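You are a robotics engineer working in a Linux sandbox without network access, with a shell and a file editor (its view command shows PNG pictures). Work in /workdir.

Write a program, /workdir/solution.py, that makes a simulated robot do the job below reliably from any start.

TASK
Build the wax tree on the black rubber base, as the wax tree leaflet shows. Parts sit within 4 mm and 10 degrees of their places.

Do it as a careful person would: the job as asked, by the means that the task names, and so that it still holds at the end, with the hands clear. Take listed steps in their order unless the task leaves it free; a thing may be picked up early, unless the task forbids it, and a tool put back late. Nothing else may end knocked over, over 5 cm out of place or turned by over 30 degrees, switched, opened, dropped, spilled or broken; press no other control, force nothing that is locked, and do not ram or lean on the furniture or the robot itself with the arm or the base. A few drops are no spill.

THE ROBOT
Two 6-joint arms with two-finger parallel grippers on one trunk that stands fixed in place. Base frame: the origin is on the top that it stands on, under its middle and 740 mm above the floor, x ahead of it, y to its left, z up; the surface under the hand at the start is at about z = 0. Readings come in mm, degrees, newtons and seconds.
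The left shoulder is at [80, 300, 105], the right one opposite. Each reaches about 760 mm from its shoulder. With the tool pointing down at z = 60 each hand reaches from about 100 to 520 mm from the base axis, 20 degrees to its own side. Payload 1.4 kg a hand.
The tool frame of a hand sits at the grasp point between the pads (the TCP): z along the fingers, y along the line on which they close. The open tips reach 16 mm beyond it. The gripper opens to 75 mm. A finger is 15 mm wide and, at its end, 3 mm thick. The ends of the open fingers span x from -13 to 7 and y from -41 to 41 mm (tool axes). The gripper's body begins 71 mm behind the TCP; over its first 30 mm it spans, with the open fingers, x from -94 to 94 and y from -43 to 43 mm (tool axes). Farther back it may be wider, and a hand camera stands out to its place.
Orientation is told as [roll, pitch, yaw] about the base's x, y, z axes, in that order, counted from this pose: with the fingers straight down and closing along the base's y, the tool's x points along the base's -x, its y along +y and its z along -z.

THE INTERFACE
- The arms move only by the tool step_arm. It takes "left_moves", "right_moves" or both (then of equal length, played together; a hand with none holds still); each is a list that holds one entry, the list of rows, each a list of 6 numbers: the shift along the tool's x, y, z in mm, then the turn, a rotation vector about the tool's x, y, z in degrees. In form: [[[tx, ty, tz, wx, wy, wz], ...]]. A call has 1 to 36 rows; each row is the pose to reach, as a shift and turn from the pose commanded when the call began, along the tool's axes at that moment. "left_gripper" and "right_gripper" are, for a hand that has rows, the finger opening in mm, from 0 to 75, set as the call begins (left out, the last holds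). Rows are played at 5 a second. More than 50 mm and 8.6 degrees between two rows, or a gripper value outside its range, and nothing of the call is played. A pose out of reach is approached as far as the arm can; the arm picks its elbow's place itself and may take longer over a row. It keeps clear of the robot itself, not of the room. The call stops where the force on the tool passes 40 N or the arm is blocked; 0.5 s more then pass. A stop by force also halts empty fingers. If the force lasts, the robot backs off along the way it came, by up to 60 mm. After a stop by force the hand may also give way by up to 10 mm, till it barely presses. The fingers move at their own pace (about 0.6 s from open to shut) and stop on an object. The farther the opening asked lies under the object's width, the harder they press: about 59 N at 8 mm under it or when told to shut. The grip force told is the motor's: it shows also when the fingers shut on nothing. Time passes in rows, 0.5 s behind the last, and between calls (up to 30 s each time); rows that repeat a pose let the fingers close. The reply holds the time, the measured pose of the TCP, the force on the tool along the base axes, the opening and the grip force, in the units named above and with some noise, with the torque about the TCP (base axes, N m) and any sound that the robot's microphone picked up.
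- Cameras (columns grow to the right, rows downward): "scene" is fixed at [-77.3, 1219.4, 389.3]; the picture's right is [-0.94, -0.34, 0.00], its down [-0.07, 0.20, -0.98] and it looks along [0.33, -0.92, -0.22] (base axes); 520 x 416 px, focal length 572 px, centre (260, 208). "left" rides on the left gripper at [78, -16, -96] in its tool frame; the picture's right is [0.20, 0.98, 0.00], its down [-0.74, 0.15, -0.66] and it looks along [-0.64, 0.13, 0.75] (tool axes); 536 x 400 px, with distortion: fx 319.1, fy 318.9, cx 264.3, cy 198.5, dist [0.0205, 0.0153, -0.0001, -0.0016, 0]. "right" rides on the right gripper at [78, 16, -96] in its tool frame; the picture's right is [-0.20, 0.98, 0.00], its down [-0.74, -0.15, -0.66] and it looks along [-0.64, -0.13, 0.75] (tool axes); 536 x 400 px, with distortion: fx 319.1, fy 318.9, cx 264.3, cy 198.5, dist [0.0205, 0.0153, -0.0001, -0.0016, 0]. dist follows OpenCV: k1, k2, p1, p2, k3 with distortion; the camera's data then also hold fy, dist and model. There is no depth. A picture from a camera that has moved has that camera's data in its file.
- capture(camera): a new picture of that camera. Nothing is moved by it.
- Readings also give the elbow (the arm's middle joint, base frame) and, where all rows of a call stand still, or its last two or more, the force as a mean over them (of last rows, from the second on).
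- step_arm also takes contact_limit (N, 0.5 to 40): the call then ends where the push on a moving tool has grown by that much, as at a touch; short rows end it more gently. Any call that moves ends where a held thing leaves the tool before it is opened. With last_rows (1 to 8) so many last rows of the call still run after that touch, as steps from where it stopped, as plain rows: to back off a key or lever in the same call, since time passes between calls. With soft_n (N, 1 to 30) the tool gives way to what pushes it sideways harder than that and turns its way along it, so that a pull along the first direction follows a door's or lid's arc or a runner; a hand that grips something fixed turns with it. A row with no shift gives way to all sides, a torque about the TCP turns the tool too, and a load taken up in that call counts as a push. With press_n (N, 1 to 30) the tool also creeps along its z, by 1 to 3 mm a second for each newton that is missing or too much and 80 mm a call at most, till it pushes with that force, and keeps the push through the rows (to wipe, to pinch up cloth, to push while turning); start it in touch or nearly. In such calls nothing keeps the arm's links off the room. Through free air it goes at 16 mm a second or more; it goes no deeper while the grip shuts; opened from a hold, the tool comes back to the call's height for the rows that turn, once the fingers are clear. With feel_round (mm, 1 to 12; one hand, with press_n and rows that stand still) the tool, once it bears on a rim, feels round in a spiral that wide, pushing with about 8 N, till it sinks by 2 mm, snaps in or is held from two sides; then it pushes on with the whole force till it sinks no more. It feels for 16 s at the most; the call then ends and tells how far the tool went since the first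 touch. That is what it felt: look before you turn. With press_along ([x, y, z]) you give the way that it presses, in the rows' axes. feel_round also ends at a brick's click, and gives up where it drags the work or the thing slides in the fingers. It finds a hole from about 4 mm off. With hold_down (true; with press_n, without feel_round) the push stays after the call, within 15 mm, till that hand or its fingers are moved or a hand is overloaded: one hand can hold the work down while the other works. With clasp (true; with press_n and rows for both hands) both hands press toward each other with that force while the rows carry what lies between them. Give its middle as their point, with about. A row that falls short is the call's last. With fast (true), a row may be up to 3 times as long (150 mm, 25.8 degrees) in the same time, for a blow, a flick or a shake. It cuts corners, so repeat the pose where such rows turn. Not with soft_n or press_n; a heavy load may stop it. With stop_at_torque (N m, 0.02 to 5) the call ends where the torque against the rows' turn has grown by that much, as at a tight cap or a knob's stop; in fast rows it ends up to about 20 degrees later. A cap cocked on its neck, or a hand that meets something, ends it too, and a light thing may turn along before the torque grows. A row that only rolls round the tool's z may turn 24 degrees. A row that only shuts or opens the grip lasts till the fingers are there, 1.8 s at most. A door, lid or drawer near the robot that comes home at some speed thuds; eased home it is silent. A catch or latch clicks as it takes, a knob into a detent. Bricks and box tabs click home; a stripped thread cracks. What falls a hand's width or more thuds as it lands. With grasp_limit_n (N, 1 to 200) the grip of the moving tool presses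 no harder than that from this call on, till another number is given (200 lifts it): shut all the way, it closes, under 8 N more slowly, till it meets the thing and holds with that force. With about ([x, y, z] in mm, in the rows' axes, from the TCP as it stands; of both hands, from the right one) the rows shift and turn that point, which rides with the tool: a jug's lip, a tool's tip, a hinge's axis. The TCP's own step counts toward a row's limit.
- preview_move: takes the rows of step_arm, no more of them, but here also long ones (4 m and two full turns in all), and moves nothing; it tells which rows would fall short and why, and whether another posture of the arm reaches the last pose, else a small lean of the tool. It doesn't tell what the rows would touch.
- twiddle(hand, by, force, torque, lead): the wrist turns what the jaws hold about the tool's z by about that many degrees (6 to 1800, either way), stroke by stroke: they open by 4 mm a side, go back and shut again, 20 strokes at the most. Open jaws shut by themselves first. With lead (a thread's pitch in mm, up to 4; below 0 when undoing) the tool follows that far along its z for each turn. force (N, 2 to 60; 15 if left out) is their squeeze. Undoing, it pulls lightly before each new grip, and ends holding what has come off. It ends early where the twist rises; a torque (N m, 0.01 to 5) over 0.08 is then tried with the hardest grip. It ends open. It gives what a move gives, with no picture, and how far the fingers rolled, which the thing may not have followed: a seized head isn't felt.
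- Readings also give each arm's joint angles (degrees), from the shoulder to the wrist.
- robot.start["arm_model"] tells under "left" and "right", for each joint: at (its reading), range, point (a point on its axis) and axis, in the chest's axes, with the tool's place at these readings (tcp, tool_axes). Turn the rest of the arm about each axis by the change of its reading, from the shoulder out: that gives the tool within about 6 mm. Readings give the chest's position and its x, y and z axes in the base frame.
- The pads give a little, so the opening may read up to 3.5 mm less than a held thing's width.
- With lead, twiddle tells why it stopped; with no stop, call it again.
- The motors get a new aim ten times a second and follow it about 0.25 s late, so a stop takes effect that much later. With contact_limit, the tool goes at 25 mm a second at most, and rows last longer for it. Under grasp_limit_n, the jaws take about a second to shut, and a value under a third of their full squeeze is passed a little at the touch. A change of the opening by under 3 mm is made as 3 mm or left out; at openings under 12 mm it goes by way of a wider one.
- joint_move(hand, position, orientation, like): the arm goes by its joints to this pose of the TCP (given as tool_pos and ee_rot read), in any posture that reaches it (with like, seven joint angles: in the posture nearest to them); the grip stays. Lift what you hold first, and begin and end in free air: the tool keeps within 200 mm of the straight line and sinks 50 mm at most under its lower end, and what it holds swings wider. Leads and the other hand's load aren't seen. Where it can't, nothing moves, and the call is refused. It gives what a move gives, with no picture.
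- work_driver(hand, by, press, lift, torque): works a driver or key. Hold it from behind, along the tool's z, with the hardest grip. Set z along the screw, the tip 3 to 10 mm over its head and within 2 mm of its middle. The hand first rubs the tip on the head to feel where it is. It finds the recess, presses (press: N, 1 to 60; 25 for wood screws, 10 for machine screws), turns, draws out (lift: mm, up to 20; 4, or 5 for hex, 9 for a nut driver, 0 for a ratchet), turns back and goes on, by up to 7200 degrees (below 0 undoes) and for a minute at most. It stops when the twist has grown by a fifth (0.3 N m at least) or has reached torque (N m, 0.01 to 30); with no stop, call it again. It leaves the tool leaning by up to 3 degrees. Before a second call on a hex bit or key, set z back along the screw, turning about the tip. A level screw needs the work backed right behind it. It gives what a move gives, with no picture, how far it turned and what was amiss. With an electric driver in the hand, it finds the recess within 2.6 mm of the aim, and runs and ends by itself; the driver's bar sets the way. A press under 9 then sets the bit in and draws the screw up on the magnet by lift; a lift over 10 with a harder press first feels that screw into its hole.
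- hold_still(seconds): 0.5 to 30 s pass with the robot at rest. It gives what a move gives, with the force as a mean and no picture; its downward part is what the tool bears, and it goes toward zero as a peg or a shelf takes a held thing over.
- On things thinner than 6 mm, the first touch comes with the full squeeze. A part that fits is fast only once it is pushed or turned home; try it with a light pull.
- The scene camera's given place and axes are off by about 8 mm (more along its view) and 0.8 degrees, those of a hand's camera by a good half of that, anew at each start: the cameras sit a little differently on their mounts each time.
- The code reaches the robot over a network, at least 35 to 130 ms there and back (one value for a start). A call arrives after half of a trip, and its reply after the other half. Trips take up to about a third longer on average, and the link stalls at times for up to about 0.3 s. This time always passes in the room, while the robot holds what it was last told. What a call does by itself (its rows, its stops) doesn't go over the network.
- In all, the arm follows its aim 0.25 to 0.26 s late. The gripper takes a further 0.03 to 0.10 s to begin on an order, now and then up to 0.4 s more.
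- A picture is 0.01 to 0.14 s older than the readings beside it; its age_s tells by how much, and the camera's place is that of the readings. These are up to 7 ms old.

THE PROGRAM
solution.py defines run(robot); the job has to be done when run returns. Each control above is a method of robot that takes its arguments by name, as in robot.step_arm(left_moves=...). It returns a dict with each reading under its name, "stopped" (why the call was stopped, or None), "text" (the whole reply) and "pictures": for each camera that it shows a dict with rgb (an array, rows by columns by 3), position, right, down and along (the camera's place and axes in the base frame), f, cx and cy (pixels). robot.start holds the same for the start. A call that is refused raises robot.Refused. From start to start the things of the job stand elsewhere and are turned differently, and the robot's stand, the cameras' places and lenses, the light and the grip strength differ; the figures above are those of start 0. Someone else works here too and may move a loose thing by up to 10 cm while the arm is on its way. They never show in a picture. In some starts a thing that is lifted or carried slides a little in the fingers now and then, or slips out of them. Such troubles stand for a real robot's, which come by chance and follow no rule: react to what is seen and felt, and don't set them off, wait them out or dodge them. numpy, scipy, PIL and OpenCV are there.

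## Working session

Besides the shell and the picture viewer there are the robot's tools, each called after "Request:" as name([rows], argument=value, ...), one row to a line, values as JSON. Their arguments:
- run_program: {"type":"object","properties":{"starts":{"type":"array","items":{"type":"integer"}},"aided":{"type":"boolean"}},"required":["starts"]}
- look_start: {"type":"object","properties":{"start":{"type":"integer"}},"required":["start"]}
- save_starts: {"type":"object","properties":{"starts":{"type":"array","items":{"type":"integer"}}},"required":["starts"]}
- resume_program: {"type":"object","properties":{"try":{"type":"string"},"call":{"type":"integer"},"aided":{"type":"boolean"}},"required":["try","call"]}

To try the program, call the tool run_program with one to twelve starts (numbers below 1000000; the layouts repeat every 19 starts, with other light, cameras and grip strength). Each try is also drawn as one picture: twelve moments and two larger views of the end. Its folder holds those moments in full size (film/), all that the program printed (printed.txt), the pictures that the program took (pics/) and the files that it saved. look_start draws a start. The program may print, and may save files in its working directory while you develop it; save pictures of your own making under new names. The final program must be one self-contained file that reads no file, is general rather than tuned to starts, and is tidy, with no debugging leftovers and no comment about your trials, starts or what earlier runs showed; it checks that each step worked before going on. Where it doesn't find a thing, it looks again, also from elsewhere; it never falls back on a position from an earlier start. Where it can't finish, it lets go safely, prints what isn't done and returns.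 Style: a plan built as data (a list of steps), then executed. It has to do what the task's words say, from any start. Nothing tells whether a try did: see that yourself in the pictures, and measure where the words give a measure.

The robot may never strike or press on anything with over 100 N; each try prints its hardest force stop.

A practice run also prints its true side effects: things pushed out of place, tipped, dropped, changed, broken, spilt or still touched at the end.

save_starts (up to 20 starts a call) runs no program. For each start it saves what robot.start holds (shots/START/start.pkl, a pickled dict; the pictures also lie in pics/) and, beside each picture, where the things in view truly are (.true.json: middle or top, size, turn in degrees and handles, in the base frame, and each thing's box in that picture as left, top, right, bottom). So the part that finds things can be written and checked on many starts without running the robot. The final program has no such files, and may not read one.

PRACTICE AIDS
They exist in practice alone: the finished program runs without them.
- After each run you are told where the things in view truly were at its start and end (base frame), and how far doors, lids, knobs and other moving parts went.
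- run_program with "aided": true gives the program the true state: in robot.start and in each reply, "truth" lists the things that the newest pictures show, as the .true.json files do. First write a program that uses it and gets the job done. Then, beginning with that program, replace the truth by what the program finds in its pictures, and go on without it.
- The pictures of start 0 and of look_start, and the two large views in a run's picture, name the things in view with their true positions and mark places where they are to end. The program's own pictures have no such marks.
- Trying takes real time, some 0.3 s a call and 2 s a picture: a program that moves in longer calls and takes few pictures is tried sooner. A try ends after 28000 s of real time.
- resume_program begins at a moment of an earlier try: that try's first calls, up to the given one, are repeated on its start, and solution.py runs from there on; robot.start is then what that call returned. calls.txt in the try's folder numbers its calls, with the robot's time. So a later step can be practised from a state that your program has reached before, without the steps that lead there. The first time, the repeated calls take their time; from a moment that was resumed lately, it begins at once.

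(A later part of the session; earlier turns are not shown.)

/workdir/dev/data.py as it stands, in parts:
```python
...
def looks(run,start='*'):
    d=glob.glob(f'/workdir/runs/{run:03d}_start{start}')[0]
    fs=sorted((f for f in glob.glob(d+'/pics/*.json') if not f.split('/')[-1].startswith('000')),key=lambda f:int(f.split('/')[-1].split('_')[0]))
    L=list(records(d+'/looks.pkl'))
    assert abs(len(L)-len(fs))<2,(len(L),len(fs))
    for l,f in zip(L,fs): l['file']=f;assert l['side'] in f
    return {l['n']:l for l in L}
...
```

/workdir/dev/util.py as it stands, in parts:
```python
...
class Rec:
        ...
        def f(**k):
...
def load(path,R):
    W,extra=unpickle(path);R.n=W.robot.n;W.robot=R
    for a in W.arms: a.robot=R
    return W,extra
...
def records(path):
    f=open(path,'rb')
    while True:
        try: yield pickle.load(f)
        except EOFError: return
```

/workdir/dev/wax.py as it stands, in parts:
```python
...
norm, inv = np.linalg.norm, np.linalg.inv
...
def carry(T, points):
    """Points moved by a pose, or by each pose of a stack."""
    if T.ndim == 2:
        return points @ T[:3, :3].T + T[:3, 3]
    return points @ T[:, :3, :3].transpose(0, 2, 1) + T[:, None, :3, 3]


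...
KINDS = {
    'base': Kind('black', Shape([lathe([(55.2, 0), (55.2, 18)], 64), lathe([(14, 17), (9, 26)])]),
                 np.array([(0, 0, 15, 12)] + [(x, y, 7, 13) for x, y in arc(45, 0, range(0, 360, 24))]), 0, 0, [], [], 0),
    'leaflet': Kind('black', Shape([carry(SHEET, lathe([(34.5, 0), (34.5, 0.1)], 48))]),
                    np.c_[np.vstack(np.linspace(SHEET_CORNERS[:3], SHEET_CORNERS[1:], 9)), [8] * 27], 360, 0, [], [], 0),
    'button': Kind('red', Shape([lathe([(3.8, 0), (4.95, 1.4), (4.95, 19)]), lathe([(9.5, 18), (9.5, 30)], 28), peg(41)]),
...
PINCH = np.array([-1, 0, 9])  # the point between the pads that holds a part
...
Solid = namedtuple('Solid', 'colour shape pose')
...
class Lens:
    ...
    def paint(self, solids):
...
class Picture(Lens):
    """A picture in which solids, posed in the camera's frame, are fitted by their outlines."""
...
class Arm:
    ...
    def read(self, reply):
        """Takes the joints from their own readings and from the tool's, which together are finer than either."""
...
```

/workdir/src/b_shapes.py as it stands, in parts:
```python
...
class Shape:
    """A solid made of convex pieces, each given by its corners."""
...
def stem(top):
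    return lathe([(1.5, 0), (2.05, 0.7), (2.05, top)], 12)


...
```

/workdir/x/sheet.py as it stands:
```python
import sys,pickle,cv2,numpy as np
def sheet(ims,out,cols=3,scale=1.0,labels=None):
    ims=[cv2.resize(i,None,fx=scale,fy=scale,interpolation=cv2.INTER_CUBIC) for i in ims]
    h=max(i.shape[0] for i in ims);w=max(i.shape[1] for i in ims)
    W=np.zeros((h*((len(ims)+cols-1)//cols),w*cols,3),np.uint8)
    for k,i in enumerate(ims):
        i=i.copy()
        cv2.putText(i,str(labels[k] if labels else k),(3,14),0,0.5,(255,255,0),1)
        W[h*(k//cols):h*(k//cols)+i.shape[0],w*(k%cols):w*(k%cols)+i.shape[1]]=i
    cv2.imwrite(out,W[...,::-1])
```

```bash
cd /workdir && cat src/j_plan.py; cat dev/util.py dev/part.sh dev/hp.sh dev/lg.sh dev/sum.sh dev/devsol.py dev/resume.py
```

```text
# ---------------------------------------------------------------- the job

Step = namedtuple('Step', 'title part count level seats play')
Step.__doc__ = """Sets some parts of one kind. The seats are poses on the part of the trunk at that level, where the base is
at 0. A part that is twisted by more than the play gets straightened."""

CUPS = [spoke @ shift([0, CUP_CIRCLE, 3.4]) for spoke in SPOKES]
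PLAN = [
    Step('set the sprue button into the base', 'button', 1, 0, [shift(8.1 * Z)], 60),
    Step('set the first wheel on the button', 'wheel', 1, 1, [shift(30 * Z) @ turn(yaw * Z) for yaw in range(0, 72, 6)], 8),
    Step('set the rings into the first wheel', 'ring', 5, 2, CUPS, 7),
    Step('set the second wheel on the first', 'wheel', 1, 2, [shift(46 * Z)], 4),
    Step('set the crescents into the second wheel', 'crescent', 5, 3, CUPS, 7),
    Step('set the third wheel on the second', 'wheel', 1, 3, [shift(46 * Z)], 4),
    Step('set the drops into the third wheel', 'drop', 5, 4, CUPS, 7),
    Step('set the star on top', 'star', 1, 4, [shift(46 * Z) @ spoke for spoke in SPOKES], 7),
]


class Builder(Fitter):
    """Works through a plan, and sets right what goes wrong on the way."""

    SPARE_TRIES, TOUCH_UPS, DEAD_ENDS = 25, 2, 3

    def __init__(self, robot, plan):
        super().__init__(robot)
        self.plan, self.touch_ups, self.dead_ends, self.reopened = plan, Counter(), Counter(), set()

    def trunk(self):
        """The base and the parts that are stacked on its axis, from below."""
        bases = sorted(self.loose('base'), key=lambda base: (len(self.borne(base)), len(base.sights)))[-1:]
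        parts = [thing for base in bases for thing in self.borne(base) if not thing.kind.foot]
        return bases + sorted(parts, key=lambda thing: len(thing.stack()))

    def seats(self, step):
        """A step's seats. All along the trunk they are in line with the first wheel."""
        trunk = self.trunk()
        return [Seat(parent, pose, step.play, trunk[2] if step.count == 1 and step.level > 2 else None)
                for parent in trunk[step.level:][:1] for pose in step.seats]

    def cover(self, step):
        """The parts of the trunk that lie over a step's parts."""
        return self.trunk()[step.level + 1 + (step.count == 1):]

    def sitting(self, step):
        """The parts that a step has set so far, with their seats."""
        seats = self.seats(step)
        return {thing: min(seats, key=lambda seat: seat.distance(thing))
                for thing in self.things if seats and thing.parent is seats[0].parent and thing.name == step.part}

    def free(self, step):
        taken = self.sitting(step).values()
        return [seat for seat in self.seats(step) if len(taken) < step.count and not any(seat.pose is each.pose for each in taken)]

    def holds(self, step):
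        return sum(seat.holds(thing) for thing, seat in self.sitting(step).items()) == step.count

    def askew(self, step):
        """The parts of a step that are worth setting right, with their seats. One that is not home gets twice the tries,
        and one that is out of bounds is worth taking a single part off the tree again."""
        cover = self.cover(step)
        if cover and (self.borne(cover[0]) or step.title in self.reopened or self.holds(step)):
            return {}
        return {thing: seat for thing, seat in self.sitting(step).items()
                if self.touch_ups[thing] < self.TOUCH_UPS * (abs(seat.offset(thing).twist) > step.play if seat.has_home(thing) else 2)}

    def supply(self, step):
        """The parts off the tree that may serve in a step. A wheel that bears patterns belongs to their tier."""
        patterns = [each.part for each in self.plan if each.level == step.level + 1]
        things = [thing for thing in self.things if thing.name == step.part and thing.proven and not thing.stack()[1:]]
        return ([thing for thing in things if any(each.name in patterns for each in self.borne(thing))]
                or [thing for thing in things if not self.borne(thing)])

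    def missing(self, steps):
        """What has yet to be found for some steps."""
        wanted = Counter(['base'] + [step.part for step in steps for _ in range(step.count)])
        return wanted - Counter(thing.name for thing in self.things if thing.proven and (thing.parent or not thing.misses))

    def outlook(self, step, seat):
        """How awkward the patterns of the later steps will be if this step's part goes into a seat."""
        cost = 0
        for later in self.plan:
            if later.count > 1 and self.loose(later.part):
                parts = sorted(self.loose(later.part), key=lambda thing: thing.pose[0, 3])
                thing, tier = parts[len(parts) // 2], seat.pose @ shift(46 * (later.level - step.level - 1) * Z)
                transfers = self.transfers(thing, thing.pose, [Seat(seat.parent, tier @ pose) for pose in later.seats])
                cost += sum(min(transfer.cost, 60) ** 2 / 30 for transfer in transfers)
        return cost

    def rescue(self, step, thing):
        """The next transfer for a part that is hard to bring. It may go by way of the table, or another may make room for it."""
        sitting, free = self.sitting(step), self.free(step)
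        moves = {tenant: cheapest(self.transfers(tenant, tenant.place(), free)) for tenant in sitting}
        seats = free + [seat._replace(tenant=tenant) for tenant, seat in sitting.items() if moves[tenant].cost < self.AWKWARD]
        best = cheapest(self.transfers(thing, thing.place(), seats) + [self.relay(thing, seats)])
        return moves.get(best.seat and best.seat.tenant, best)

    def choose(self, step):
        """The next transfer: the easiest where there is a choice, and the hardest first where all have to be made."""
        things = self.supply(step)
        best = cheapest(self.rescue(step, thing) for thing in things if thing.kind.foot and fallen(thing.pose))
        if best.cost < np.inf:
            return best
        table = [self.transfers(thing, thing.place(), self.free(step)) for thing in things]
        by_seat, by_thing = ([best for best in map(cheapest, rows) if best.cost < self.AWKWARD] for rows in (zip(*table), table))
        if not by_seat:
            return cheapest(self.rescue(step, thing) for thing in things)
        if step.count > 1:
            return max(by_seat + by_thing, key=lambda transfer: transfer.cost)
        return min(by_seat, key=lambda transfer: transfer.cost + (len(by_seat) > 1 and self.outlook(step, transfer.seat)))

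    def places_for(self, thing, steps):
        return [seat for step in steps if thing in self.supply(step) and not self.cover(step) for seat in self.free(step)]

    def removal(self):
        """The transfer that takes the top of the trunk down to the table."""
        top = self.trunk()[-1]
        return cheapest(self.transfers(top, top.place(), self.rests(top, np.eye(4))))

    def bring(self, step):
        """Brings one of a step's parts; what covers its seats has to come off first."""
        transfer = NO_TRANSFER
        if self.supply(step) and self.cover(step):
            transfer = self.removal()
        elif self.supply(step) and self.free(step):
            transfer = self.choose(step)
        if transfer.cost == np.inf:
            self.dead_ends[step.title] += 1
            raise Trouble(f'no way is seen to {step.title}')
        self.move(*transfer[1:])

    def touch_up(self, step):
        """Makes a move to set one of a step's parts right, if that is called for and can be done. Tells whether it did."""
        for thing, seat in self.askew(step).items():
            if self.cover(step):
                self.reopened.add(step.title)
                transfer = self.removal()
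                if transfer.cost < self.AWKWARD:
                    self.move(*transfer[1:])
                return True
            home, grips = seat.has_home(thing), list(self.grips(thing.kind, thing.place()))
            transfer, = self.transfers(thing, thing.place(), [seat], grips[:1] if home and thing.kind.foot else grips)
            if transfer.cost < (self.AWKWARD if home else np.inf):
                self.touch_ups[thing] += 1
                (self.straighten if home else self.move)(*transfer[1:])
                return True
        return False

    def advance(self, steps):
        """Makes the next move that some steps need. Tells whether they need none."""
        due = [step for step in steps if len(self.sitting(step)) < step.count][:1]
        for arm in self.arms:
            if arm.held:
                self.deliver(arm, self.places_for(arm.held, due))
                return False
        for step in steps:
            if step in due:
                self.bring(step)
                return False
            if self.touch_up(step):
                return False
        return True

    def recover(self):
        """Gets the hands clear after a mishap, and feels whether they still hold anything."""
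        for arm in self.arms:
            if arm.held:
                arm.grip(0)
                arm.held.loosen(self.jolt(arm.held))
                if arm.opening < 2:
                    self.lose(arm, self.places_for(arm.held, self.plan))
            balls = self.obstacles(self.load(arm))
            if self.clearance(arm, arm.joints[None], arm.opening, balls)[0] < 15 or arm.tool.place()[2, 3] < 70:
                arm.lift(45)
            self.look(arm, explore=True)

    def persist(self, action, tries):
        """Repeats an action till it succeeds, and recovers from its troubles. Tells whether it did."""
        for _ in range(tries):
            try:
                if action():
                    return True
            except (Trouble, self.robot.Refused) as trouble:
                print(f'Trying again: {trouble}.')
                with suppress(Trouble, self.robot.Refused):
                    self.recover()
        return False

    def take_stock(self):
        self.survey(lambda: self.loose('leaflet') and not self.missing(self.plan))
        return not self.missing(self.plan)

    def do(self, steps):
        """Does the last of some steps, and sees to it that the earlier ones still hold."""
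        def attempt():
            hopeful = [step for step in steps if self.dead_ends[step.title] < self.DEAD_ENDS]
            self.survey(lambda: not self.missing(hopeful), self.MOST_VIEWS // (3 if any(map(self.supply, hopeful)) else 1))
            return self.advance(hopeful)

        return self.persist(attempt, steps[-1].count + self.SPARE_TRIES)

    def withdraw(self):
        """Puts down what a hand still holds, and folds the arms."""
        for arm in self.arms:
            if arm.held:
                self.deliver(arm, [])
            self.travel(arm, TUCKED)
        return True

    def build(self):
        """Gives the steps that are not done."""
        for arm in self.arms:
            arm.settle()
            self.look(arm, explore=True)
        self.persist(self.take_stock, 3)
        for count in range(1, len(self.plan) + 1):
            if not self.do(self.plan[:count]):
                break
        self.persist(self.withdraw, 4)
        return [step for step in self.plan if not self.holds(step)]


def run(robot):
    undone = Builder(robot, PLAN).build()
    for step in undone:
        print(f'Not done: {step.title}.')
    if not undone:
        print('The wax tree stands as the leaflet shows it.')
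import sys,pickle,time,re
sys.path.insert(0,'/workdir/x');sys.path.insert(0,'/workdir/dev')
import wax
from wax import *
from sheet import sheet
np.set_printoptions(precision=2,suppress=True,linewidth=200)
def overlay(W,arm,pic,sc=2,gamma=.8):
    im=cv2.resize((255*(pic.rgb.clip(0,255)/255)**gamma).astype(np.uint8),None,fx=sc,fy=sc,interpolation=cv2.INTER_CUBIC)
    hands,things=W.solids(arm)
    for t,s in list(things.items())+[(None,h) for h in hands]:
        P,N=pic.contour(s,W.hiding(arm,t) if t else [])
        c=(255,128,0) if t is None else (255,0,255) if t.misses else (0,255,255) if t.proven else (255,255,255)
        for u in((pic.pixels(carry(s.pose,P))+.5)*sc).astype(int): im[u[1],u[0]]=c;im[u[1],u[0]-1]=c
    return im[::-1,::-1].copy()
def desc(t):
    T=t.place();return f"{t.name}({T[0,3]:.1f},{T[1,3]:.1f},{T[2,3]:.1f} y{heading(T[:3,0]):.0f} l{lean(T):.1f} e{len(t.sights)} m{len(t.misses)})"
class Rec:
    """robot proxy that counts calls and logs replies"""
    def __init__(s,robot):
        s._r=robot;s.start=robot.start;s.Refused=robot.Refused;s.n=0;s.last=robot.start;s.log=[];s.t0=time.time();s.truth=None;s.where={}
    def __getattr__(s,name):
        if name.startswith('_'): raise AttributeError(name)
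        def f(**k):
            s.n+=1;r=getattr(s._r,name)(**k)
            if name!='capture': s.last=r
            else: s.truth=r.get('truth')
            ex={a:b for a,b in r.items() if not a.startswith(('left','right','chest','truth','pictures','text','time_s')) and b}
            if ex: print('   !!',s.n,name,ex)
            tx=[l for l in r['text'].splitlines() if not l.startswith(('left_','right_','chest','time_s','truth'))]
            key=re.sub(r'[-0-9.]','',str(tx)[:150])
            if tx and name=='step_arm' and (key not in s.where or 'short' in key): print('   !!',s.n,str(tx)[:400]);s.where[key]=1
            for t in r.get('truth') or []:
                if 'base' in t['name'] or 'board' in t['name']:
                    p=np.array(t['centre']);q=s.where.get(t['name'],p)
                    if norm(p-q)>1.9: print('   !! moved',s.n,t['name'],q,p)
                    s.where[t['name']]=p
            return r
        return f
    def __getstate__(s): return {'n':s.n}
def snap(W,arm,tag):
    cv2.imwrite(f'o_{W.robot.n:04d}_{arm.side[0]}_{tag}.jpg',overlay(W,arm,W.lastpic)[...,::-1],[1,92])
_cap=World.capture
def cap(s,arm):
    World.lastpic=_cap(s,arm);return World.lastpic
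World.capture=cap
def save(W,extra=None):
    pickle.dump((W,extra),open(f'ck_{W.robot.n}.pkl','wb'));print('CHECKPOINT',W.robot.n)
class _Any(tuple):
    def __new__(c,*a): return tuple.__new__(c,a)
class _U(pickle.Unpickler):
    def find_class(s,m,n): return _Any if n=='Step' else super().find_class(m,n)
def unpickle(path):
    W,extra=_U(open(path,'rb')).load();W.plan=wax.PLAN;W.__dict__.setdefault('touch_ups',Counter());W.__dict__.setdefault('dead_ends',Counter());W.__dict__.setdefault('reopened',set());[(a.__dict__.setdefault('trail',[]),a.__dict__.setdefault('strays',np.zeros(6))) for a in W.arms];return W,extra
def load(path,R):
    W,extra=unpickle(path);R.n=W.robot.n;W.robot=R
    for a in W.arms: a.robot=R
    return W,extra
def tree(W):
    o=[]
    for st in PLAN:
        sit=sorted(W.sitting(st).items(),key=lambda p:heading(p[1].pose[:3,3]))
        if sit: o.append(st.part[:2]+' '+' '.join((lambda f:f"{f.twist:+.0f}/{f.tilt:.0f}"+(f"(b{f.beside:.1f} h{f.height:.1f})" if max(f.beside,abs(f.height))>1.5 else ''))(seat.offset(t))+'?'*len(t.misses) for t,seat in sit))
    print('TREE',' | '.join(o))
def instrument(R,every=True):
    ol=World.look;oln=World.learn;ot=World.track;notes=[]
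    def learn(s,rates,fit,floor):
        o=oln(s,rates,fit,floor);notes.append(f'{fit.share:.2f}/{fit.count}/{o[1]:.0f}');return o
    def track(s,p,arm,t,*a):
        M,H=t.seen_from(arm.camera);sg=np.sqrt(np.linalg.eigvalsh((H@s.belief.spread@H.T)[:2,:2])[-1])
        n=len(notes);r=ot(s,p,arm,t,*a)
        if len(notes)>n and t.kind.foot and sg>5: notes[-1]+=f'~{sg:.0f}'
        if len(notes)>n: notes[-1]=t.name[:2]+('*' if t.parent and not isinstance(t.parent,Thing) else '')+notes[-1]
        elif r is False: notes.append(t.name[:2]+'MISS')
        return r
    def look(s,arm,explore=False,steady=()):
        notes.clear();before=list(s.things);seen=ol(s,arm,explore,steady)
        o=f"{R.n} t{R.last['time_s']} look {arm.side[0]} "+' '.join(notes)
        new=[desc(t) for t in s.things if t not in before];lost=[desc(t) for t in before if t not in s.things]
        if new:o+=f' NEW {new}'
        if lost:o+=f' LOST {lost}'
        print(o)
        f=getattr(World,'focus',None)
        if f and f[0] in s.things:
            t,seat=f;M,H=t.seen_from(seat.parent);print('      in seat',six_of(inv(seat.place())@t.place()),'sd',np.sqrt(np.diag(H@s.belief.spread@H.T))[:3],'on',six_of(seat.parent.place()) if seat.parent else '')
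        if every: snap(s,arm,'')
        back=inv(arm.camera.place())
        pickle.dump(dict(n=R.n,truth=R.truth,side=arm.side,cam=arm.camera.place(),tools=[(back@a.tool.place(),a.opening) for a in s.arms],things=[(t.name,back@t.place(),seen.get(t),len(t.misses)) for t in s.things]),open('looks.pkl','ab'))
        return seen
    World.look=look;World.learn=learn;World.track=track
    on=Arm.nudge;og=Arm.glide;ogr=Arm.grip;op=Arm.play;om=Arm.mend;osk=Arm.sink;opr=Arm.press;oput=Fitter.put
    def nudge(a,c):
        q=a.joints;tag[0]='nudge';on(a,c);print('      nudge',c,'got',a.joints-q)
    def glide(a,g,*b,**k):
        tag[0]='glide'
        try: og(a,g,*b,**k)
        finally: print('      glide',a.side,g.round(),'err',a.joints-g,a.tool.place()[:3,3].round(),'F',a.force)
    def mend(a,g,r):
        print('      error',r@(g-a.joints));return om(a,g,r)
    def grip(a,*b,**k):
        tag[0]='grip';ogr(a,*b,**k);print('      grip',b,a.opening,R.last[a.side+'_gripper_force'])
    def sink(a,p,d):
        q=a.joints;tag[0]='sink';osk(a,p,d);print(f'      SINK {d:.1f}',a.joints-q,'F',a.force)
    def press(a,g,p,f):
        q=a.joints;tag[0]='press';opr(a,g,p,f);print('      PRESS',f,g-q,'got',a.joints-q,'F',R.log[-2]['F'])
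    def play(a,rows,*b,**k):
        e=dict(n=R.n,side=a.side,tag=tag[0],q0=a.joints,aim0=a.aim,rows=np.vstack(rows),held=a.held and a.held.name)
        op(a,rows,*b,**k);e.update(q1=a.joints,F=a.force);R.log.append(e);pickle.dump(e,open('moves.pkl','ab'))
    def put(s,arm,seat,*b):
        World.focus=(arm.held,seat)
        try: return oput(s,arm,seat,*b)
        finally: World.focus=None
    opick=Fitter.approach;oadv=Builder.advance
    def pick(s,arm,t,g,w,*a):
        print('PICK',R.n,arm.side,desc(t),'width',w,'tilt %.0f'%((180-lean(g))*-np.sign(g[2,0])));opick(s,arm,t,g,w,*a)
    def advance(s,step):
        save(s);tree(s)
        return oadv(s,step)
    ost=Fitter.straighten
    def straighten(s,arm,t,g,w,seat):
        print('STRAIGHTEN',R.n,t.name,np.array(seat.offset(t)))
        World.focus=(t,seat)
        try: ost(s,arm,t,g,w,seat)
        finally: World.focus=None;print('STRAIGHTENED',R.n,t.name,np.array(seat.offset(t)))
    Fitter.straighten=straighten
    ors=World.respin
    def respin(s,p,t,*a):
        q=t.pose;r=ors(s,p,t,*a)
        if r: print('RESPIN',R.n,t.name,six_of(inv(q)@t.pose)[3:])
        return r
    World.respin=respin
    opk=Fitter.pick
    def pk(s,arm,t,g,w): opk(s,arm,t,g,w);print('in hand',six_of(t.pose@g))
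    Fitter.pick=pk
    och=Builder.choose
    def choose(s,*a):
        t=time.time();r=och(s,*a);print('choose cost %.0f'%r.cost,'relay' if r.seat and not r.seat.parent else '','%.1f s'%(time.time()-t));return r
    Builder.choose=choose
    Fitter.approach=pick;Builder.advance=advance
    tag=[''];Arm.nudge=nudge;Arm.glide=glide;Arm.grip=grip;Arm.play=play;Arm.mend=mend;Arm.sink=sink;Arm.press=press;Fitter.put=put
def records(path):
    f=open(path,'rb')
    while True:
        try: yield pickle.load(f)
        except EOFError: return

#!/bin/sh
# part.sh run start from to [width]
/workdir/dev/lg.sh $1 $2 | awk -v a=$3 -v b=$4 '/^[0-9]+ t/{n=$1} /^CHECKPOINT/{n=$2} n>=a&&n<=b' | cut -c1-${5:-170}
#!/bin/sh
# hp.sh run start from to: log with the held part's fits only
sh /workdir/dev/part.sh $1 $2 $3 $4 600 | grep -v -E '^(TREE|CHECK)' | awk '/^[0-9]+ t/{o=$1" "$4; for(i=5;i<=NF;i++) if($i~/\*|MISS|^[0-9]\.[0-9]+\/|LOST|NEW/) o=o" "$i; printf "%s\n",o;next} {print}' | sed 's/  */ /g; s/np.float64//; s/ sd \[[^]]*\]//' | awk '/^[0-9]+ [lr]/{if(p)print p; p=$0;next} /^ in seat/{print p" "substr($0,9);p="";next} {if(p)print p;p="";print}' | cut -c1-${5:-140}
#!/bin/sh
# lg.sh run : compact log
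cat /workdir/runs/$(printf %03d $1)_start${2:-*}/printed.txt | grep -v '^ *$'
#!/bin/sh
# sum.sh run [starts]: troubles only
r=$1; shift
for d in ${@:-$(ls -d /workdir/runs/$(printf %03d $r)_* | sed 's/.*start//' | sort -n)}; do echo "== $d  picks $(/workdir/dev/lg.sh $r $d | grep -c ^PICK)"
/workdir/dev/lg.sh $r $d | awk '/^[0-9]+ t/{n=$1} /^PICK/{p=$2" "$3" "substr($4,1,18)} /^Trying|^STRAIGHT|^RESPIN|^Traceback|Error|^wax.Trouble|!!|^Not done|^The /{print n" ["p"] "$0}' | cut -c1-170 | awk '{k=$0; sub(/^[^\]]*\]/,"",k); if(k==last){c++}else{if(c)print "   x"c+1; c=0; print}; last=k} END{if(c)print "   x"c+1}'; /workdir/dev/lg.sh $r $d | grep ^TREE | tail -1 | cut -c1-400; done
import sys; sys.path.insert(0,'/workdir/dev')
from util import *
import traceback
def go(W,first,last=8):
    for count in range(first,last+1):
        if not W.do(W.plan[:count]): break
    W.persist(W.withdraw,4)
    print('Not done',[s.title for s in W.plan if not W.holds(s)])
def run(robot):
    R=Rec(robot);instrument(R)
    try:
        if robot.start['time_s']>0: exec(open('/workdir/dev/resume.py').read(),dict(globals(),R=R))
        else: exec(open('/workdir/dev/fresh.py').read(),dict(globals(),R=R))
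    except Exception: traceback.print_exc(file=sys.stdout)
    print('\n'*60+' '*3000)
W,_=load('/workdir/runs/026_start25/ck_1203.pkl',R)
go(W,8)
```

```bash
cd /workdir && sh dev/part.sh 30 50 670 735 200; ls runs/030_start50 | grep -v -E '^(ck_|o_)'; cat dev/sh.py
```

```text
670 t903.0 look r wh0.96/200/0 wh0.98/125/1 ba1.00/53/1 cr*1.00/29/1 ri0.98/101/6 ri0.98/60/1 ri0.97/58/2 ri0.91/46/4 ri0.96/27/1 st0.97/68/0 dr1.00/23/0 dr1.00/23/0 dr1.00/24/1 dr1.00/16/1
      in seat [ 0.03  0.14  5.11  0.92  1.2  -0.55] sd [0.41 0.13 0.23] on [351.83 -28.98  83.41   0.04   0.01  69.27]
671 t903.0 look l wh0.90/63/1 ba1.00/68/1 wh0.98/52/1 dr1.00/18/1 dr1.00/18/1 cr*1.00/17/1 ri0.88/50/9 ri0.97/35/1 ri0.92/24/2 ri0.73/22/1 cr0.97/41/2
      in seat [ 0.06  0.16  5.07  0.97  1.41 -0.63] sd [0.27 0.12 0.19] on [351.81 -28.99  83.37   0.14  -0.07  69.23]
      grip (np.float64(9.0),) 9.4 0.0
      grip (np.float64(17.7),) 17.4 0.0
674 t905.7 look r wh0.98/181/0 wh0.97/124/1 ba1.00/53/1 cr1.00/66/5 ri0.98/105/6 ri0.98/61/1 ri0.96/57/2 ri0.89/47/4 ri0.92/27/1 st0.97/68/0 dr1.00/23/1 dr1.00/23/0 dr1.00/24/1 dr1.00/16/0
      in seat [ 0.1  -0.05 -0.26 -1.76 -3.95 -0.32] sd [0.43 0.16 0.34] on [351.9  -29.    83.38  -0.01  -0.02  69.24]
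675 t905.7 look l wh0.88/60/1 ba1.00/67/1 wh0.98/54/1 dr1.00/18/1 dr1.00/18/1 cr1.00/16/2 ri0.90/48/9 ri0.97/35/1 ri0.88/25/2 ri0.80/20/1 cr0.95/41/1
      in seat [ 0.05 -0.04 -0.26 -1.77 -3.8  -0.35] sd [0.26 0.15 0.18] on [351.87 -29.03  83.35   0.1   -0.06  69.22]
      glide right [ 45.  12.  82.  64.  12. -23.] err [-0.02 -0.23 -0.22  0.14  0.05 -0.08] [321. -22. 172.] F [-1.5  0.1 -0.9]
677 t908.5 look r wh0.98/154/0 wh0.91/35/2 cr0.94/63/1 ri1.00/21/2 ri0.89/18/2 ri0.89/28/4 ri0.97/33/1 st0.96/26/1 dr1.00/21/2 dr1.00/20/1 dr1.00/21/2 dr1.00/22/0 dr0.95/20/0
      in seat [ 0.   -0.07 -0.31 -1.93 -3.94 -0.14] sd [0.25 0.14 0.21] on [351.89 -28.99  83.35   0.06   0.08  69.33]
678 t908.5 look l wh0.94/81/2 ba1.00/66/0 wh0.98/54/1 dr1.00/18/1 dr1.00/18/1 cr1.00/43/1 ri0.87/47/8 ri1.00/35/1 ri0.93/27/3 ri0.81/21/1 cr0.95/41/2
      in seat [ 0.03 -0.07 -0.27 -1.96 -4.19 -0.03] sd [0.21 0.14 0.14] on [351.88 -29.01  83.42   0.15  -0.03  69.26]
CHECKPOINT 678
TREE bu +0/0 | wh -1/0 | ri +4/7 -2/0 +1/7 +5/8 -2/7 | wh -1/0 | cr +0/5
choose cost 15  0.1 s
PICK 678 right crescent(328.0,-183.9,5.1 y132 l10.9 e16 m0) width 6 tilt 15
      glide left [  0. -28. 110.  84.   0.   0.] err [-0.31  0.12 -0.01  0.    1.03  0.14] [217. 303. 191.] F [ 0.7 -0.5 -1.1]
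      glide right [ 45.   6.  82.  64.   9. -18.] err [-0.14 -0.7  -0.12 -0.82 -0.08 -0.01] [319. -30. 217.] F [ 0.1 -0.6 -0.1]
      glide right [  28.   14.   95.   84.    8. -105.] err [ 0.18  0.08  0.15  0.24 -0.07  0.15] [ 331. -180.   99.] F [ 0.8  0.6 -0.5]
682 t919.1 look r wh0.91/32/3 wh0.83/64/3 ba1.00/72/3 cr0.98/60/4 cr0.98/48/1 cr1.00/52/1 cr1.00/51/1 ri1.00/76/6 ri1.00/24/2 ri1.00/40/2
      glide right [  28.   15.  101.   78.    8. -105.] err [-0.22 -0.18  0.11 -0.05  0.01  0.14] [ 332. -183.   67.] F [ 0.1 -0.3 -0.3]
684 t921.2 look r ba1.00/61/1 wh0.97/34/2 cr0.95/58/1 cr1.00/53/2 cr1.00/57/1 cr1.00/54/1 ri1.00/42/3
      glide right [  28.   17.  106.   71.    8. -105.] err [-0.21 -0.12  0.04  0.14  0.07  0.15] [ 332. -183.   39.] F [-0.9  0.3 -0.3]
686 t923.1 look r cr0.88/69/1 cr0.90/61/2 ba1.00/57/1 cr1.00/68/2 cr1.00/59/2
      error [ 1.37  2.07 -2.41  0.17 -0.39  0.15]
      nudge [ 0.    0.68  0.    0.    0.21 -2.3 ] got [-0.15  0.67  0.02  0.02  0.18 -2.7 ]
688 t925.0 look r cr0.96/74/4 cr0.97/65/3 ba1.00/61/1 cr1.00/71/3 cr1.00/63/1
      grip (0,) 5.7 30.7
690 t928.0 look r cr0.95/74/2 cr*0.91/22/3 ba1.00/70/1 cr1.00/65/2 cr1.00/66/2
      glide right [  28.   14.   96.   83.    8. -107.] err [-0.08  0.45  0.34 -0.96 -0.   -0.02] [ 334. -181.   86.] F [ 1.2  0.8 -2.2]
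692 t930.6 look r cr*0.64/41/3 wh0.89/74/2 ba0.74/87/1 crMISS crMISS crMISS ri0.96/83/8 ri0.98/41/4 ri0.97/34/3
in hand [-0.4   0.12  0.31 -0.28  0.59 -3.03]
   !! moved 693 rubber sprue base [343. -28.  13.] [332.   4.  13.]
      glide right [38. 23. 65. 78. -0.  7.] err [-0.02  0.11  0.69 -0.59 -0.61 -0.11] [367. -60. 166.] F [-0.3 -0.7 -2.2]
694 t936.6 look r whMISS cr*0.70/37/4 crMISS dr0.84/19/1
      in seat [-1.55 -3.28 48.3  -1.06 -0.06 -0.45] sd [0.68 0.39 0.5 ] on [351.87 -28.97  83.38   0.19   0.05  69.29]
Trying again: the wheel is not where it should be.
695 t936.6 look l dr1.00/21/4 dr1.00/22/2 dr1.00/22/1 dr0.95/20/1
      grip (0,) 5.7 30.9
697 t938.5 look r cr*0.88/26/6 crMISS riMISS dr0.95/19/1 whMISS
      glide right [  0. -28. 110.  84.   0.   0.] err [-0.09 -0.27  0.3   0.53 -0.29 -0.49] [ 209. -302.  189.] F [ 0.5  0.6 -2.3]
      glide left [-45.   8.  85.  62.   0.   0.] err [ 0.2   0.11 -0.48  0.39 -0.31  0.49] [325.  34. 183.] F [ 0.4  0.2 -1. ]
RESPIN 700 ring [  0.92  -8.23 105.05]
700 t947.7 look l crMISS ririMISS riMISS 0.79/107/3529 0.79/107/147 wh0.79/107/38
      glide left [-48.   8.  94.  69.   4. -24.] err [-0.02 -0.26 -0.2   0.09 -0.17  0.09] [268.  59. 132.] F [0.6 0.3 0.7]
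702 t951.3 look l wh0.94/131/2 wh0.65/95/11 ba0.99/90/1 crMISS 0.98/55/508 0.98/55/148 ri0.98/55/46 dr1.00/31/1 dr0.97/30/1 dr0.96/27/1 dr0.96/26/0 0.95/75/31 0.95/75/29 ri0.95/75/25 0.94/34/77 ri0.94
      glide left [-45.  18.  83.  82.   3.  43.] err [ 0.03 -0.25  0.28 -0.19 -0.17 -0.08] [313. 103. 128.] F [-0.2  0.1 -0.7]
704 t956.1 look l wh0.77/105/4 wh0.83/70/10 ba1.00/90/4 st1.00/57/2 dr1.00/18/3 dr1.00/28/3 ri0.91/54/2 dr1.00/29/1 ri0.84/51/4 ri0.94/34/2 dr1.00/29/1 crMISS
   !! 705 step_arm {'heard': 'thud, thud, thud'}
   !! 705 ["left joints allow a turn about the tool's z of: [120.0, -120.0]", 'heard: thud, thud, thud']
      glide left [-53.  20.  65.  83.  12.  -4.] err [ 0.14  0.21 -0.42  0.23 -0.2   0.27] [304.  26. 194.] F [-0.6  0.4  0.3]
   !! 706 step_arm {'heard': 'thud, thud'}
   !! 706 ["left joints allow a turn about the tool's z of: [170.0, -60.0]", 'heard: thud, thud']
      glide left [-61.  30.  55.  80.  20. -51.] err [ 0.24 -0.19  0.4  -0.41 -0.02  0.53] [293. -70. 179.] F [ 0.3 -0.6  0.8]
707 t963.0 look l wh0.99/144/4 wh0.89/81/8 ba0.97/32/2 ri1.00/63/4 ri0.93/46/3 0.92/24/116 ri0.92/24/14 ri0.95/22/2 le1.00/36/0 dr0.95/20/2 crMISS crMISS 0.89/38/594 0.89/38/69 ri0.89/38/18 LOST ['cre
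      glide left [  0. -28. 110.  84.   0.   0.] err [ 0.41 -0.09  0.01  0.    0.01  0.4 ] [217. 302. 192.] F [-0.4 -0.8 -0.4]
      glide right [ 16. -16. 105.  82.   4. -23.] err [ 0.12  0.12  0.09 -0.44 -0.19  0.25] [ 250. -254.  179.] F [ 0.7 -0.4  0.6]
710 t972.5 look r 0.97/36/114 cr*0.97/36/14 wh0.95/79/2 ba1.00/57/1 wh0.95/38/1 ri0.95/40/2 ri0.92/25/2 ri1.00/15/2 crMISS crMISS LOST ['crescent(286.7,-201.6,4.9 y114 l0.1 e19 m2)', 'crescent(244.7,-
      glide right [ 31. -17. 119.  83.   0.   0.] err [-0.11  0.2  -0.12 -0.1   0.02 -0.09] [ 180. -230.  128.] F [-0.5 -1.1  0.7]
712 t975.3 look r cr*1.00/36/1 ba1.00/36/1
      glide left [-56. -18. 118.  70.   0.   0.] err [ 0.02 -0.04  0.25  0.12 -0.61 -0.19] [167. 136. 129.] F [ 1.6 -1.1  0.1]
714 t979.8 look l wh0.97/74/2 ba1.00/64/2 st1.00/66/1 wh0.93/54/1 dr1.00/30/0 dr1.00/27/0 dr1.00/27/2 ri1.00/59/3 ri1.00/41/1 dr1.00/22/0 ri1.00/37/2 ri0.85/14/0 dr1.00/22/1
      glide right [  0. -28. 110.  84.   0.   0.] err [-0.4  -0.07 -0.34  0.14 -0.13  0.29] [ 213. -302.  192.] F [-0.1  1.   0.6]
      glide left [-67.   9.  81.  80.   4. -24.] err [ 0.03 -0.5   0.93 -0.65 -0.27  0.29] [174.   4. 177.] F [ 0.5  1.1 -0.7]
717 t985.6 look l wh0.98/42/1 wh0.95/43/1 ba1.00/68/1 st0.93/27/2 ri1.00/39/1 ri0.87/54/1 ri0.96/25/1
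      glide right [-30. -28. 110.  84.   0.   0.] err [-0.2  -0.37  0.18  0.18 -0.49  0.3 ] [ 188. -378.  190.] F [ 0.4 -0.1 -0.4]
      glide left [-74.   9.  83.  65. -11.  25.] err [ 0.03  0.12  0.4  -0.29  0.06 -0.24] [147. -66. 176.] F [-0.3 -1.3  1. ]
720 t992.8 look l cr*0.93/14/2 0.94/36/0 1.00/28/0 NEW ['crescent(126.5,-264.4,1.2 y-29 l91.8 e1 m0)', 'crescent(113.2,-339.8,1.7 y147 l89.1 e1 m0)']
      glide left [-69.  -4.  95.  79.   0.   0.] err [-0.12  0.03  0.12 -0.05 -0.09 -0.1 ] [148.  57. 178.] F [ 0.4 -0.7  0. ]
722 t996.8 look l wh0.96/50/3 wh0.85/40/1 ba1.00/60/1 st0.98/42/1 ri0.98/54/2 ri1.00/30/1 ri0.97/37/3
      glide left [-47.  30.  55.  80. -20.  51.] err [-0.09 -0.58  0.9   0.28  0.21 -0.35] [338. -33. 179.] F [-2.4  2.3 -1.3]
724 t1000.4 look l le1.00/40/1
      glide left [-39.  43.  34.  78.   0.   0.] err [ 0.09 -0.85  1.17 -1.24 -0.18  0.03] [442. -18. 183.] F [-1.8  1.6 -1.8]
726 t1004.7 look l le1.00/58/1
      glide right [ 11. -17. 119.  83.   0.   0.] err [ 0.09 -0.27  0.41 -0.29  0.29 -0.69] [ 194. -274.  127.] F [-0.4 -0.1  0.1]
728 t1008.9 look r cr*0.95/37/1 ba1.00/23/3
      glide left [-30.  39.  51.  84.   8. -48.] err [-0.07  0.39 -0.23 -0.02 -0.01 -0.02] [433.  67. 128.] F [-1.3  1.4 -0.8]
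730 t1013.5 look l dr1.00/26/1 dr0.96/27/1 wh0.91/56/3
      glide right [12.  8. 94. 71. -7. 48.] err [ 0.25 -0.03 -0.16  0.   -0.03  0.39] [ 367. -221.  131.] F [1.  0.7 0.2]
732 t1017.9 look r cr*1.00/37/1 le1.00/78/2
CHECKPOINT 732
TREE bu +0/1 | wh -1/2 | ri -27/7 +15/6 -5/6 +13/7 +36/7 | wh +9/0
      glide left [  0. -28. 110.  84.   0.   0.] err [ 0.01 -0.16 -0.03 -0.62  0.02 -0.09] [220. 300. 192.] F [ 0.4  0.  -0.1]
      glide right [43. 27. 60. 84. -6. 34.] err [-0.16 -0.32  0.51 -0.52  0.31 -0.28] [343. -28. 170.] F [-1.1 -1.8  0. ]
735 t1025.9 look r wh0.94/144/2 wh0.96/45/4 cr*0.95/40/1 ri0.98/53/4 ri0.81/16/3 ri0.85/39/3 ri0.95/21/1 le1.00/63/1 dr0.95/22/1 dr0.91/22/1
      in seat [-0.52 -0.14 52.41  0.29  0.03  0.32] sd [0.43 0.16 0.39] on [340.82   2.7   83.29   0.14   0.36  44.81]
      glide left [-31. -26. 138.  20. -31.  25.] err [ 0.2   0.28  0.01 -0.08 -0.08  0.24] [283.  85. 130.] F [ 0.7  0.5 -0.7]
calls.txt
film
film.png
looks.pkl
moves.pkl
pics
printed.txt
solution.py
import sys,glob,cv2
sys.path.insert(0,'/workdir/x')
from sheet import sheet
# usage: sh.py run:start cols scale n1 n2 ... (or a-b)
r,s=(sys.argv[1].split(':')+['*'])[:2]
run=glob.glob(f'/workdir/runs/{int(r):03d}_start{s}')[0]
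allf={int(f.split('/o_')[1][:4]):f for f in glob.glob(run+'/o_*')}
ns=[]
for a in sys.argv[4:]:
    lo,hi=(a.split('-')*2)[:2];ns+=[n for n in sorted(allf) if int(lo)<=n<=int(hi)]
sheet([cv2.imread(allf[n])[...,::-1] for n in ns],'/workdir/v/a.png',int(sys.argv[2]),float(sys.argv[3]),[str(n) for n in ns])
```

```bash
cd /workdir && python3 dev/sh.py 30:50 3 0.55 686 690 692 694 697 710
```

```text
(no output)
```

View /workdir/v/a.png

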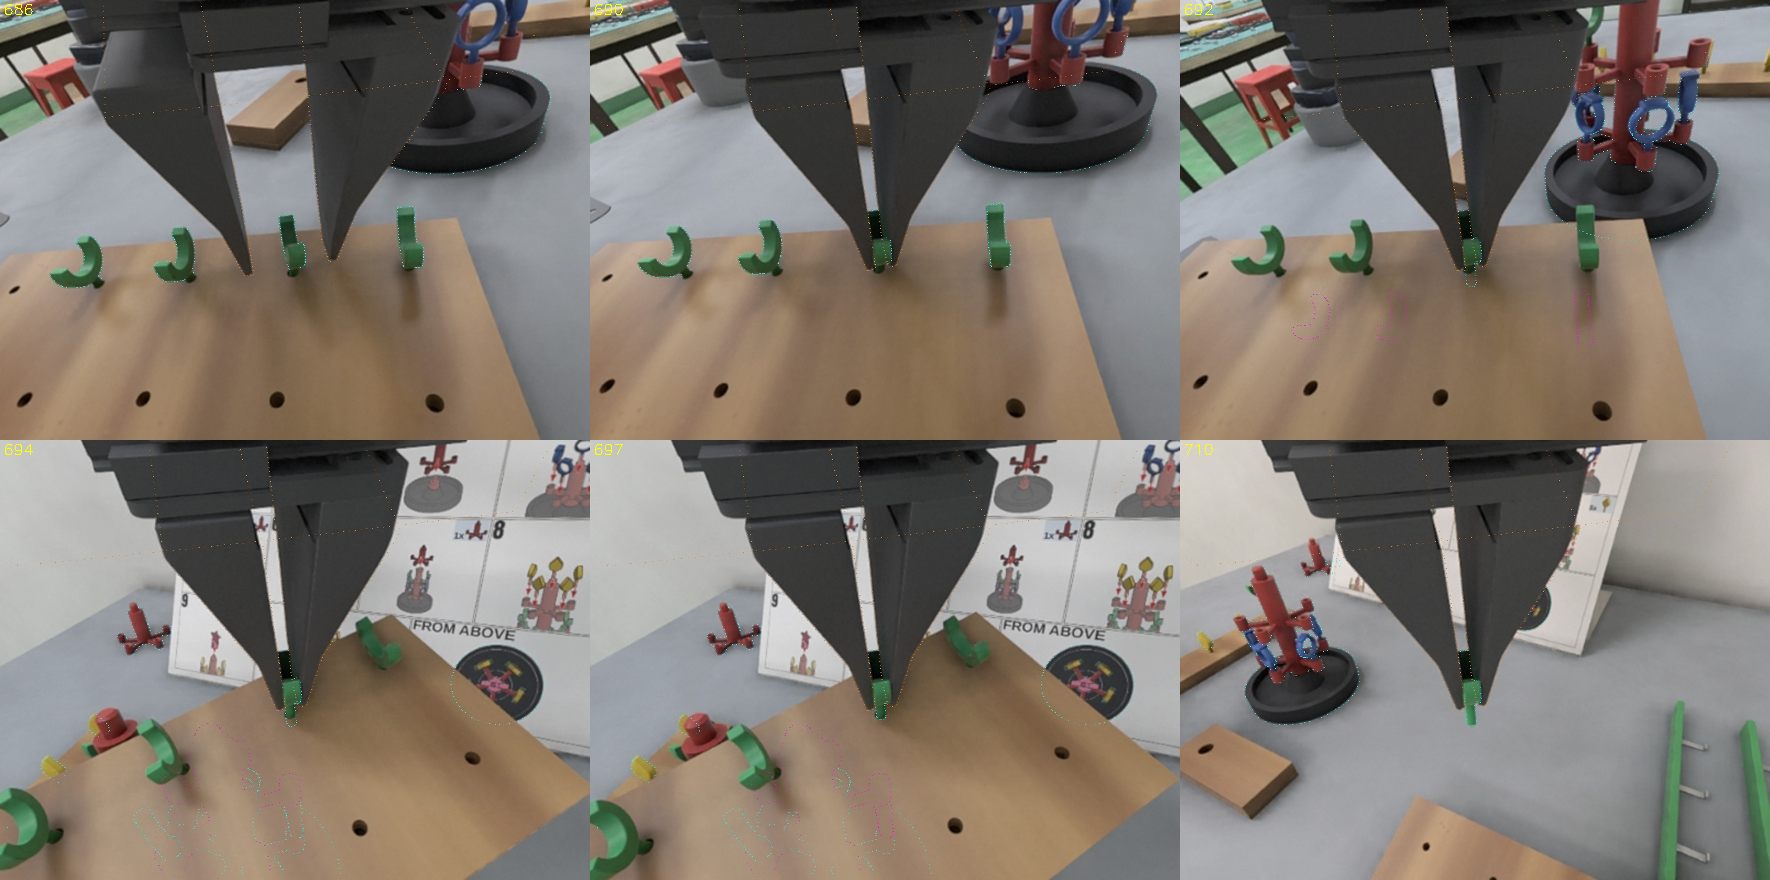

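```bash
cd /workdir && for f in runs/0[12][0-9]_*/printed.txt runs/030_*/printed.txt; do grep -H -E '^PICK .* (ring|crescent|drop)\([-0-9.]+,[-0-9.]+,[3-7]\.[0-9] ' $f; done | awk '{l=$6; sub(/^l/,"",l); n++; if(l+0>2.5 && l+0<30) print $1,$2,$3,$4,$5,$6,$9,$10,$11,$12} END{print n}' | sed 's/runs\///; s/\/printed.txt:PICK//' ; ls -d runs/*/pics | wc -l; ls -d runs/*/pics
```

```text
020_start12 824 left drop(369.1,141.3,4.9 y84 l6.2 width 6 tilt 30
020_start14 1037 left drop(261.1,190.4,3.7 y79 l9.4 width 6 tilt 25
021_start15 819 left drop(302.3,71.6,4.9 y85 l9.7 width 6 tilt 25
024_start25 1347 left drop(261.7,376.4,5.4 y54 l8.0 width 6 tilt 15
024_start26 818 left drop(227.5,225.2,5.1 y79 l6.8 width 6 tilt 30
025_start21 178 left ring(460.7,148.1,5.1 y96 l4.3 width 6 tilt 25
025_start23 412 left ring(341.9,44.3,4.7 y98 l10.2 width 6 tilt 25
025_start23 466 left ring(342.5,46.3,5.1 y135 l6.8 width 6 tilt 20
025_start25 945 left drop(306.8,373.8,5.3 y88 l9.4 width 6 tilt 5
030_start48 820 left drop(473.1,139.4,5.2 y78 l7.9 width 6 tilt 35
030_start50 678 right crescent(328.0,-183.9,5.1 y132 l10.9 width 6 tilt 15
030_start52 529 left crescent(309.4,-63.7,5.3 y90 l11.0 width 6 tilt 30
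030_start52 861 left drop(353.9,198.7,7.1 y89 l13.8 width 6 tilt 45
898
23
runs/027_start25/pics
runs/028_start31/pics
runs/028_start32/pics
runs/029_start33/pics
runs/029_start34/pics
runs/029_start35/pics
runs/029_start36/pics
runs/029_start37/pics
runs/029_start39/pics
runs/029_start40/pics
runs/029_start41/pics
runs/029_start42/pics
runs/029_start43/pics
runs/029_start44/pics
runs/029_start45/pics
runs/030_start46/pics
runs/030_start47/pics
runs/030_start48/pics
runs/030_start49/pics
runs/030_start50/pics
runs/030_start51/pics
runs/030_start52/pics
runs/030_start53/pics
```

```bash
cd /workdir && sh dev/part.sh 30 50 629 648 180; grep -h '!! moved' runs/02[0-9]_*/printed.txt runs/030*/printed.txt | grep board | head -40
```

```text
629 t858.3 look r wh0.98/97/1 wh0.91/67/3 ri0.96/56/8 ri0.93/40/5 ri0.88/34/3 ri0.89/20/0 st0.81/36/2
      in seat [-0.    0.51 -0.12 -0.2   0.06 -0.78] sd [0.1  0.1  0.09] on [352.15 -29.07  37.46   0.15   0.25  -2.01]
CHECKPOINT 629
TREE bu +0/0 | wh -1/0 | ri +4/6 -2/0 +0/7 +5/8 -2/7 | wh -1/0
CHECKPOINT 629
TREE bu +0/0 | wh -1/0 | ri +4/6 -2/0 +0/7 +5/8 -2/7 | wh -1/0
choose cost 15  0.1 s
PICK 629 right crescent(202.6,-239.4,5.0 y114 l0.2 e14 m0) width 6 tilt 25
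      glide left [  0. -28. 110.  84.   0.   0.] err [ 0.51  0.15 -0.4   0.26 -0.21  0.5 ] [217. 301. 193.] F [-1.5 -1.1  0.1]
      glide right [  10.  -23.  128.   83.   25. -107.] err [0.24 0.02 0.11 0.09 0.04 0.26] [ 204. -243.   99.] F [0.5 0.  0.3]
632 t866.9 look r cr1.00/57/1 cr1.00/53/1 cr0.98/51/1 ba1.00/48/0 wh1.00/73/1 wh0.96/53/2 cr1.00/29/7 ri0.96/49/6 ri1.00/18/2 ri0.97/34/2 ri0.87/15/0
      glide right [  10.  -22.  136.   75.   25. -107.] err [ 0.14  0.17 -0.31  0.22  0.03  0.29] [ 204. -243.   67.] F [ 0.2 -0.6 -0.2]
634 t869.0 look r cr1.00/59/1 cr1.00/56/2 cr1.00/56/2 ba1.00/49/0 wh0.97/68/1 cr1.00/28/2 wh0.88/56/2 ri1.00/39/3 ri0.84/33/2
      glide right [  10.  -21.  141.   68.   25. -107.] err [-0.06 -0.1   0.13  0.22  0.08  0.27] [ 203. -244.   37.] F [-0.9  1.1  0.3]
636 t870.9 look r cr0.93/60/1 cr1.00/62/3 cr0.98/65/1 ba0.98/49/1 wh0.96/52/2 ri0.91/33/4 ri0.84/19/1
      error [ 3.79  0.11 -1.86  0.12 -0.78  0.04]
      nudge [-0.52  1.24  0.    0.    0.   -3.8 ] got [-1.2   1.29 -0.05  0.06 -0.01 -3.99]
638 t872.8 look r cr1.00/64/1 cr1.00/60/3 cr1.00/69/1 ba0.96/48/1 wh0.92/48/1 ri0.95/38/3 ri1.00/19/1
      error [-0.89  2.61 -0.07 -0.26 -0.04 -0.65]
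      nudge [ 0.    0.26 -0.   -0.    0.8   0.49] got [0.02 0.8  0.03 0.02 0.73 0.28]
640 t874.6 look r cr1.00/61/1 cr1.00/67/2 cr1.00/65/2 ba0.94/47/1 wh0.92/50/3 ri0.89/38/5 ri1.00/20/1
      grip (0,) 5.7 31.4
642 t877.4 look r cr1.00/64/2 cr1.00/67/3 ba0.90/48/2 wh0.96/52/2 ri0.97/39/5 ri1.00/21/1
      glide right [   9.  -22.  130.   82.   26. -110.] err [-0.12  0.2  -0.12 -0.12 -0.02  0.01] [ 205. -244.   88.] F [ 0.7 -0.2  1.5]
644 t880.1 look r cr*0.89/35/2 cr1.00/56/0 cr1.00/56/1 ba1.00/46/0 wh1.00/68/1 wh0.91/45/2 cr1.00/27/2 ri0.98/48/4 ri1.00/36/1 ri0.86/14/3
in hand [-0.92 -0.16 -0.62 -0.13  0.48 -0.63]
      glide right [ 45.   6.  83.  64.   9. -18.] err [-0.07 -0.46 -0.18 -0.06  0.03 -0.26] [316. -33. 210.] F [ 1.7 -0.1  1.3]
      glide right [ 45.  12.  83.  64.  12. -23.] err [-0.01 -0.35 -0.3   0.75 -0.13  0.02] [318. -26. 170.] F [-1.5 -1.1 -1. ]
647 t886.3 look r wh0.98/164/1 wh0.93/55/2 cr*0.97/36/1 ri0.86/14/1 ri0.94/49/3 ri0.98/45/5 ri0.96/24/4 ri0.88/24/2 st0.95/41/1 dr1.00/21/2 dr1.00/20/0 dr1.00/21/1 dr1.00/21/1
      in seat [-4.6   1.71 54.21  0.14  0.5  -0.06] sd [0.46 0.17 0.29] on [351.83 -28.97  83.44   0.01   0.22  69.22]
      glide left [-55. -34. 135.  40.   0.   0.] err [-0.29 -0.3   0.46 -0.38 -0.49 -0.39] [201.  92. 131.] F [-0.8 -0.5 -0.1]
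   !! moved 937 narrow pattern board [350. 200.   7.] [353. 200.   7.]
   !! moved 875 narrow pattern board [350. 169.   7.] [354. 169.   7.]
```

```bash
cd /workdir && ls runs/030_start50/pics | head -5; ls dev/*.py; cat > dev/t_stem.py <<'E'
from util import *
import glob,json
from PIL import Image
TIP=Shape([stem(5)])
out=[]
for run in sorted(glob.glob('/workdir/runs/0[23]*/pics')):
    run=run[:-5]
    lines=open(run+'/printed.txt').read().splitlines()
    ns=[int(a.split()[0]) for a,b in zip(lines,lines[1:]) if b.startswith('in hand') and a.split()[0].isdigit()]
    recs={r['n']:r for r in records(run+'/looks.pkl')}
    files=sorted(glob.glob(run+'/pics/*.png'),key=lambda f:int(f.split('/')[-1].split('_')[0]))
    order=sorted(recs)
    files=files[-len(order):]
    for n in ns:
        r=recs[n];f=files[order.index(n)]
        assert r['side'] in f,(run,n,f)
        tool=r['tools'][r['side']=='right'][0]
        name,pose,_,_=min(r['things'],key=lambda t:norm(carry(t[1],25*Z)-carry(tool,PINCH)))
        if not KINDS[name].foot: continue
        d=json.load(open(f[:-4]+'.json'));d['rgb']=np.array(Image.open(f).convert('RGB'))
        p=Picture(d);c=KINDS[name].colour
        m=p.paint([Solid(c,TIP,pose)])
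        out.append((cv2.mean(p.likeness[c],m)[0],run[-11:],n,name,int(m.sum())))
for o in sorted(out)[:25]: print(o)
print(len(out),np.percentile([o[0] for o in out],[10,50,90]))
E
OMP_NUM_THREADS=1 python3 dev/t_stem.py
```

```text
000_left.json
000_left.png
000_right.json
000_right.png
000_scene.json
dev/cmp.py
dev/cov.py
dev/data.py
dev/devsol.py
dev/drops.py
dev/e1.py
dev/e22.py
dev/e22b.py
dev/e22c.py
dev/e22d.py
dev/e23.py
dev/ed.py
dev/ev.py
dev/fresh.py
dev/ih.py
dev/ins.py
dev/judge.py
dev/lfind.py
dev/lfit.py
dev/lost.py
dev/mv.py
dev/nz.py
dev/rel.py
dev/resume.py
dev/sh.py
dev/sv.py
dev/t.py
dev/t1.py
dev/t2.py
dev/t3.py
dev/t4.py
dev/t5.py
dev/tip.py
dev/tr.py
dev/tt.py
dev/util.py
dev/vis.py
dev/wax.pyTraceback (most recent call last):
  File "/workdir/dev/t_stem.py", line 10, in <module>
    recs={r['n']:r for r in records(run+'/looks.pkl')}
                            ~~~~~~~^^^^^^^^^^^^^^^^^^
  File "/workdir/dev/util.py", line 141, in records
    f=open(path,'rb')
FileNotFoundError: [Errno 2] No such file or directory: '/workdir/runs/028_start31/looks.pkl'
```

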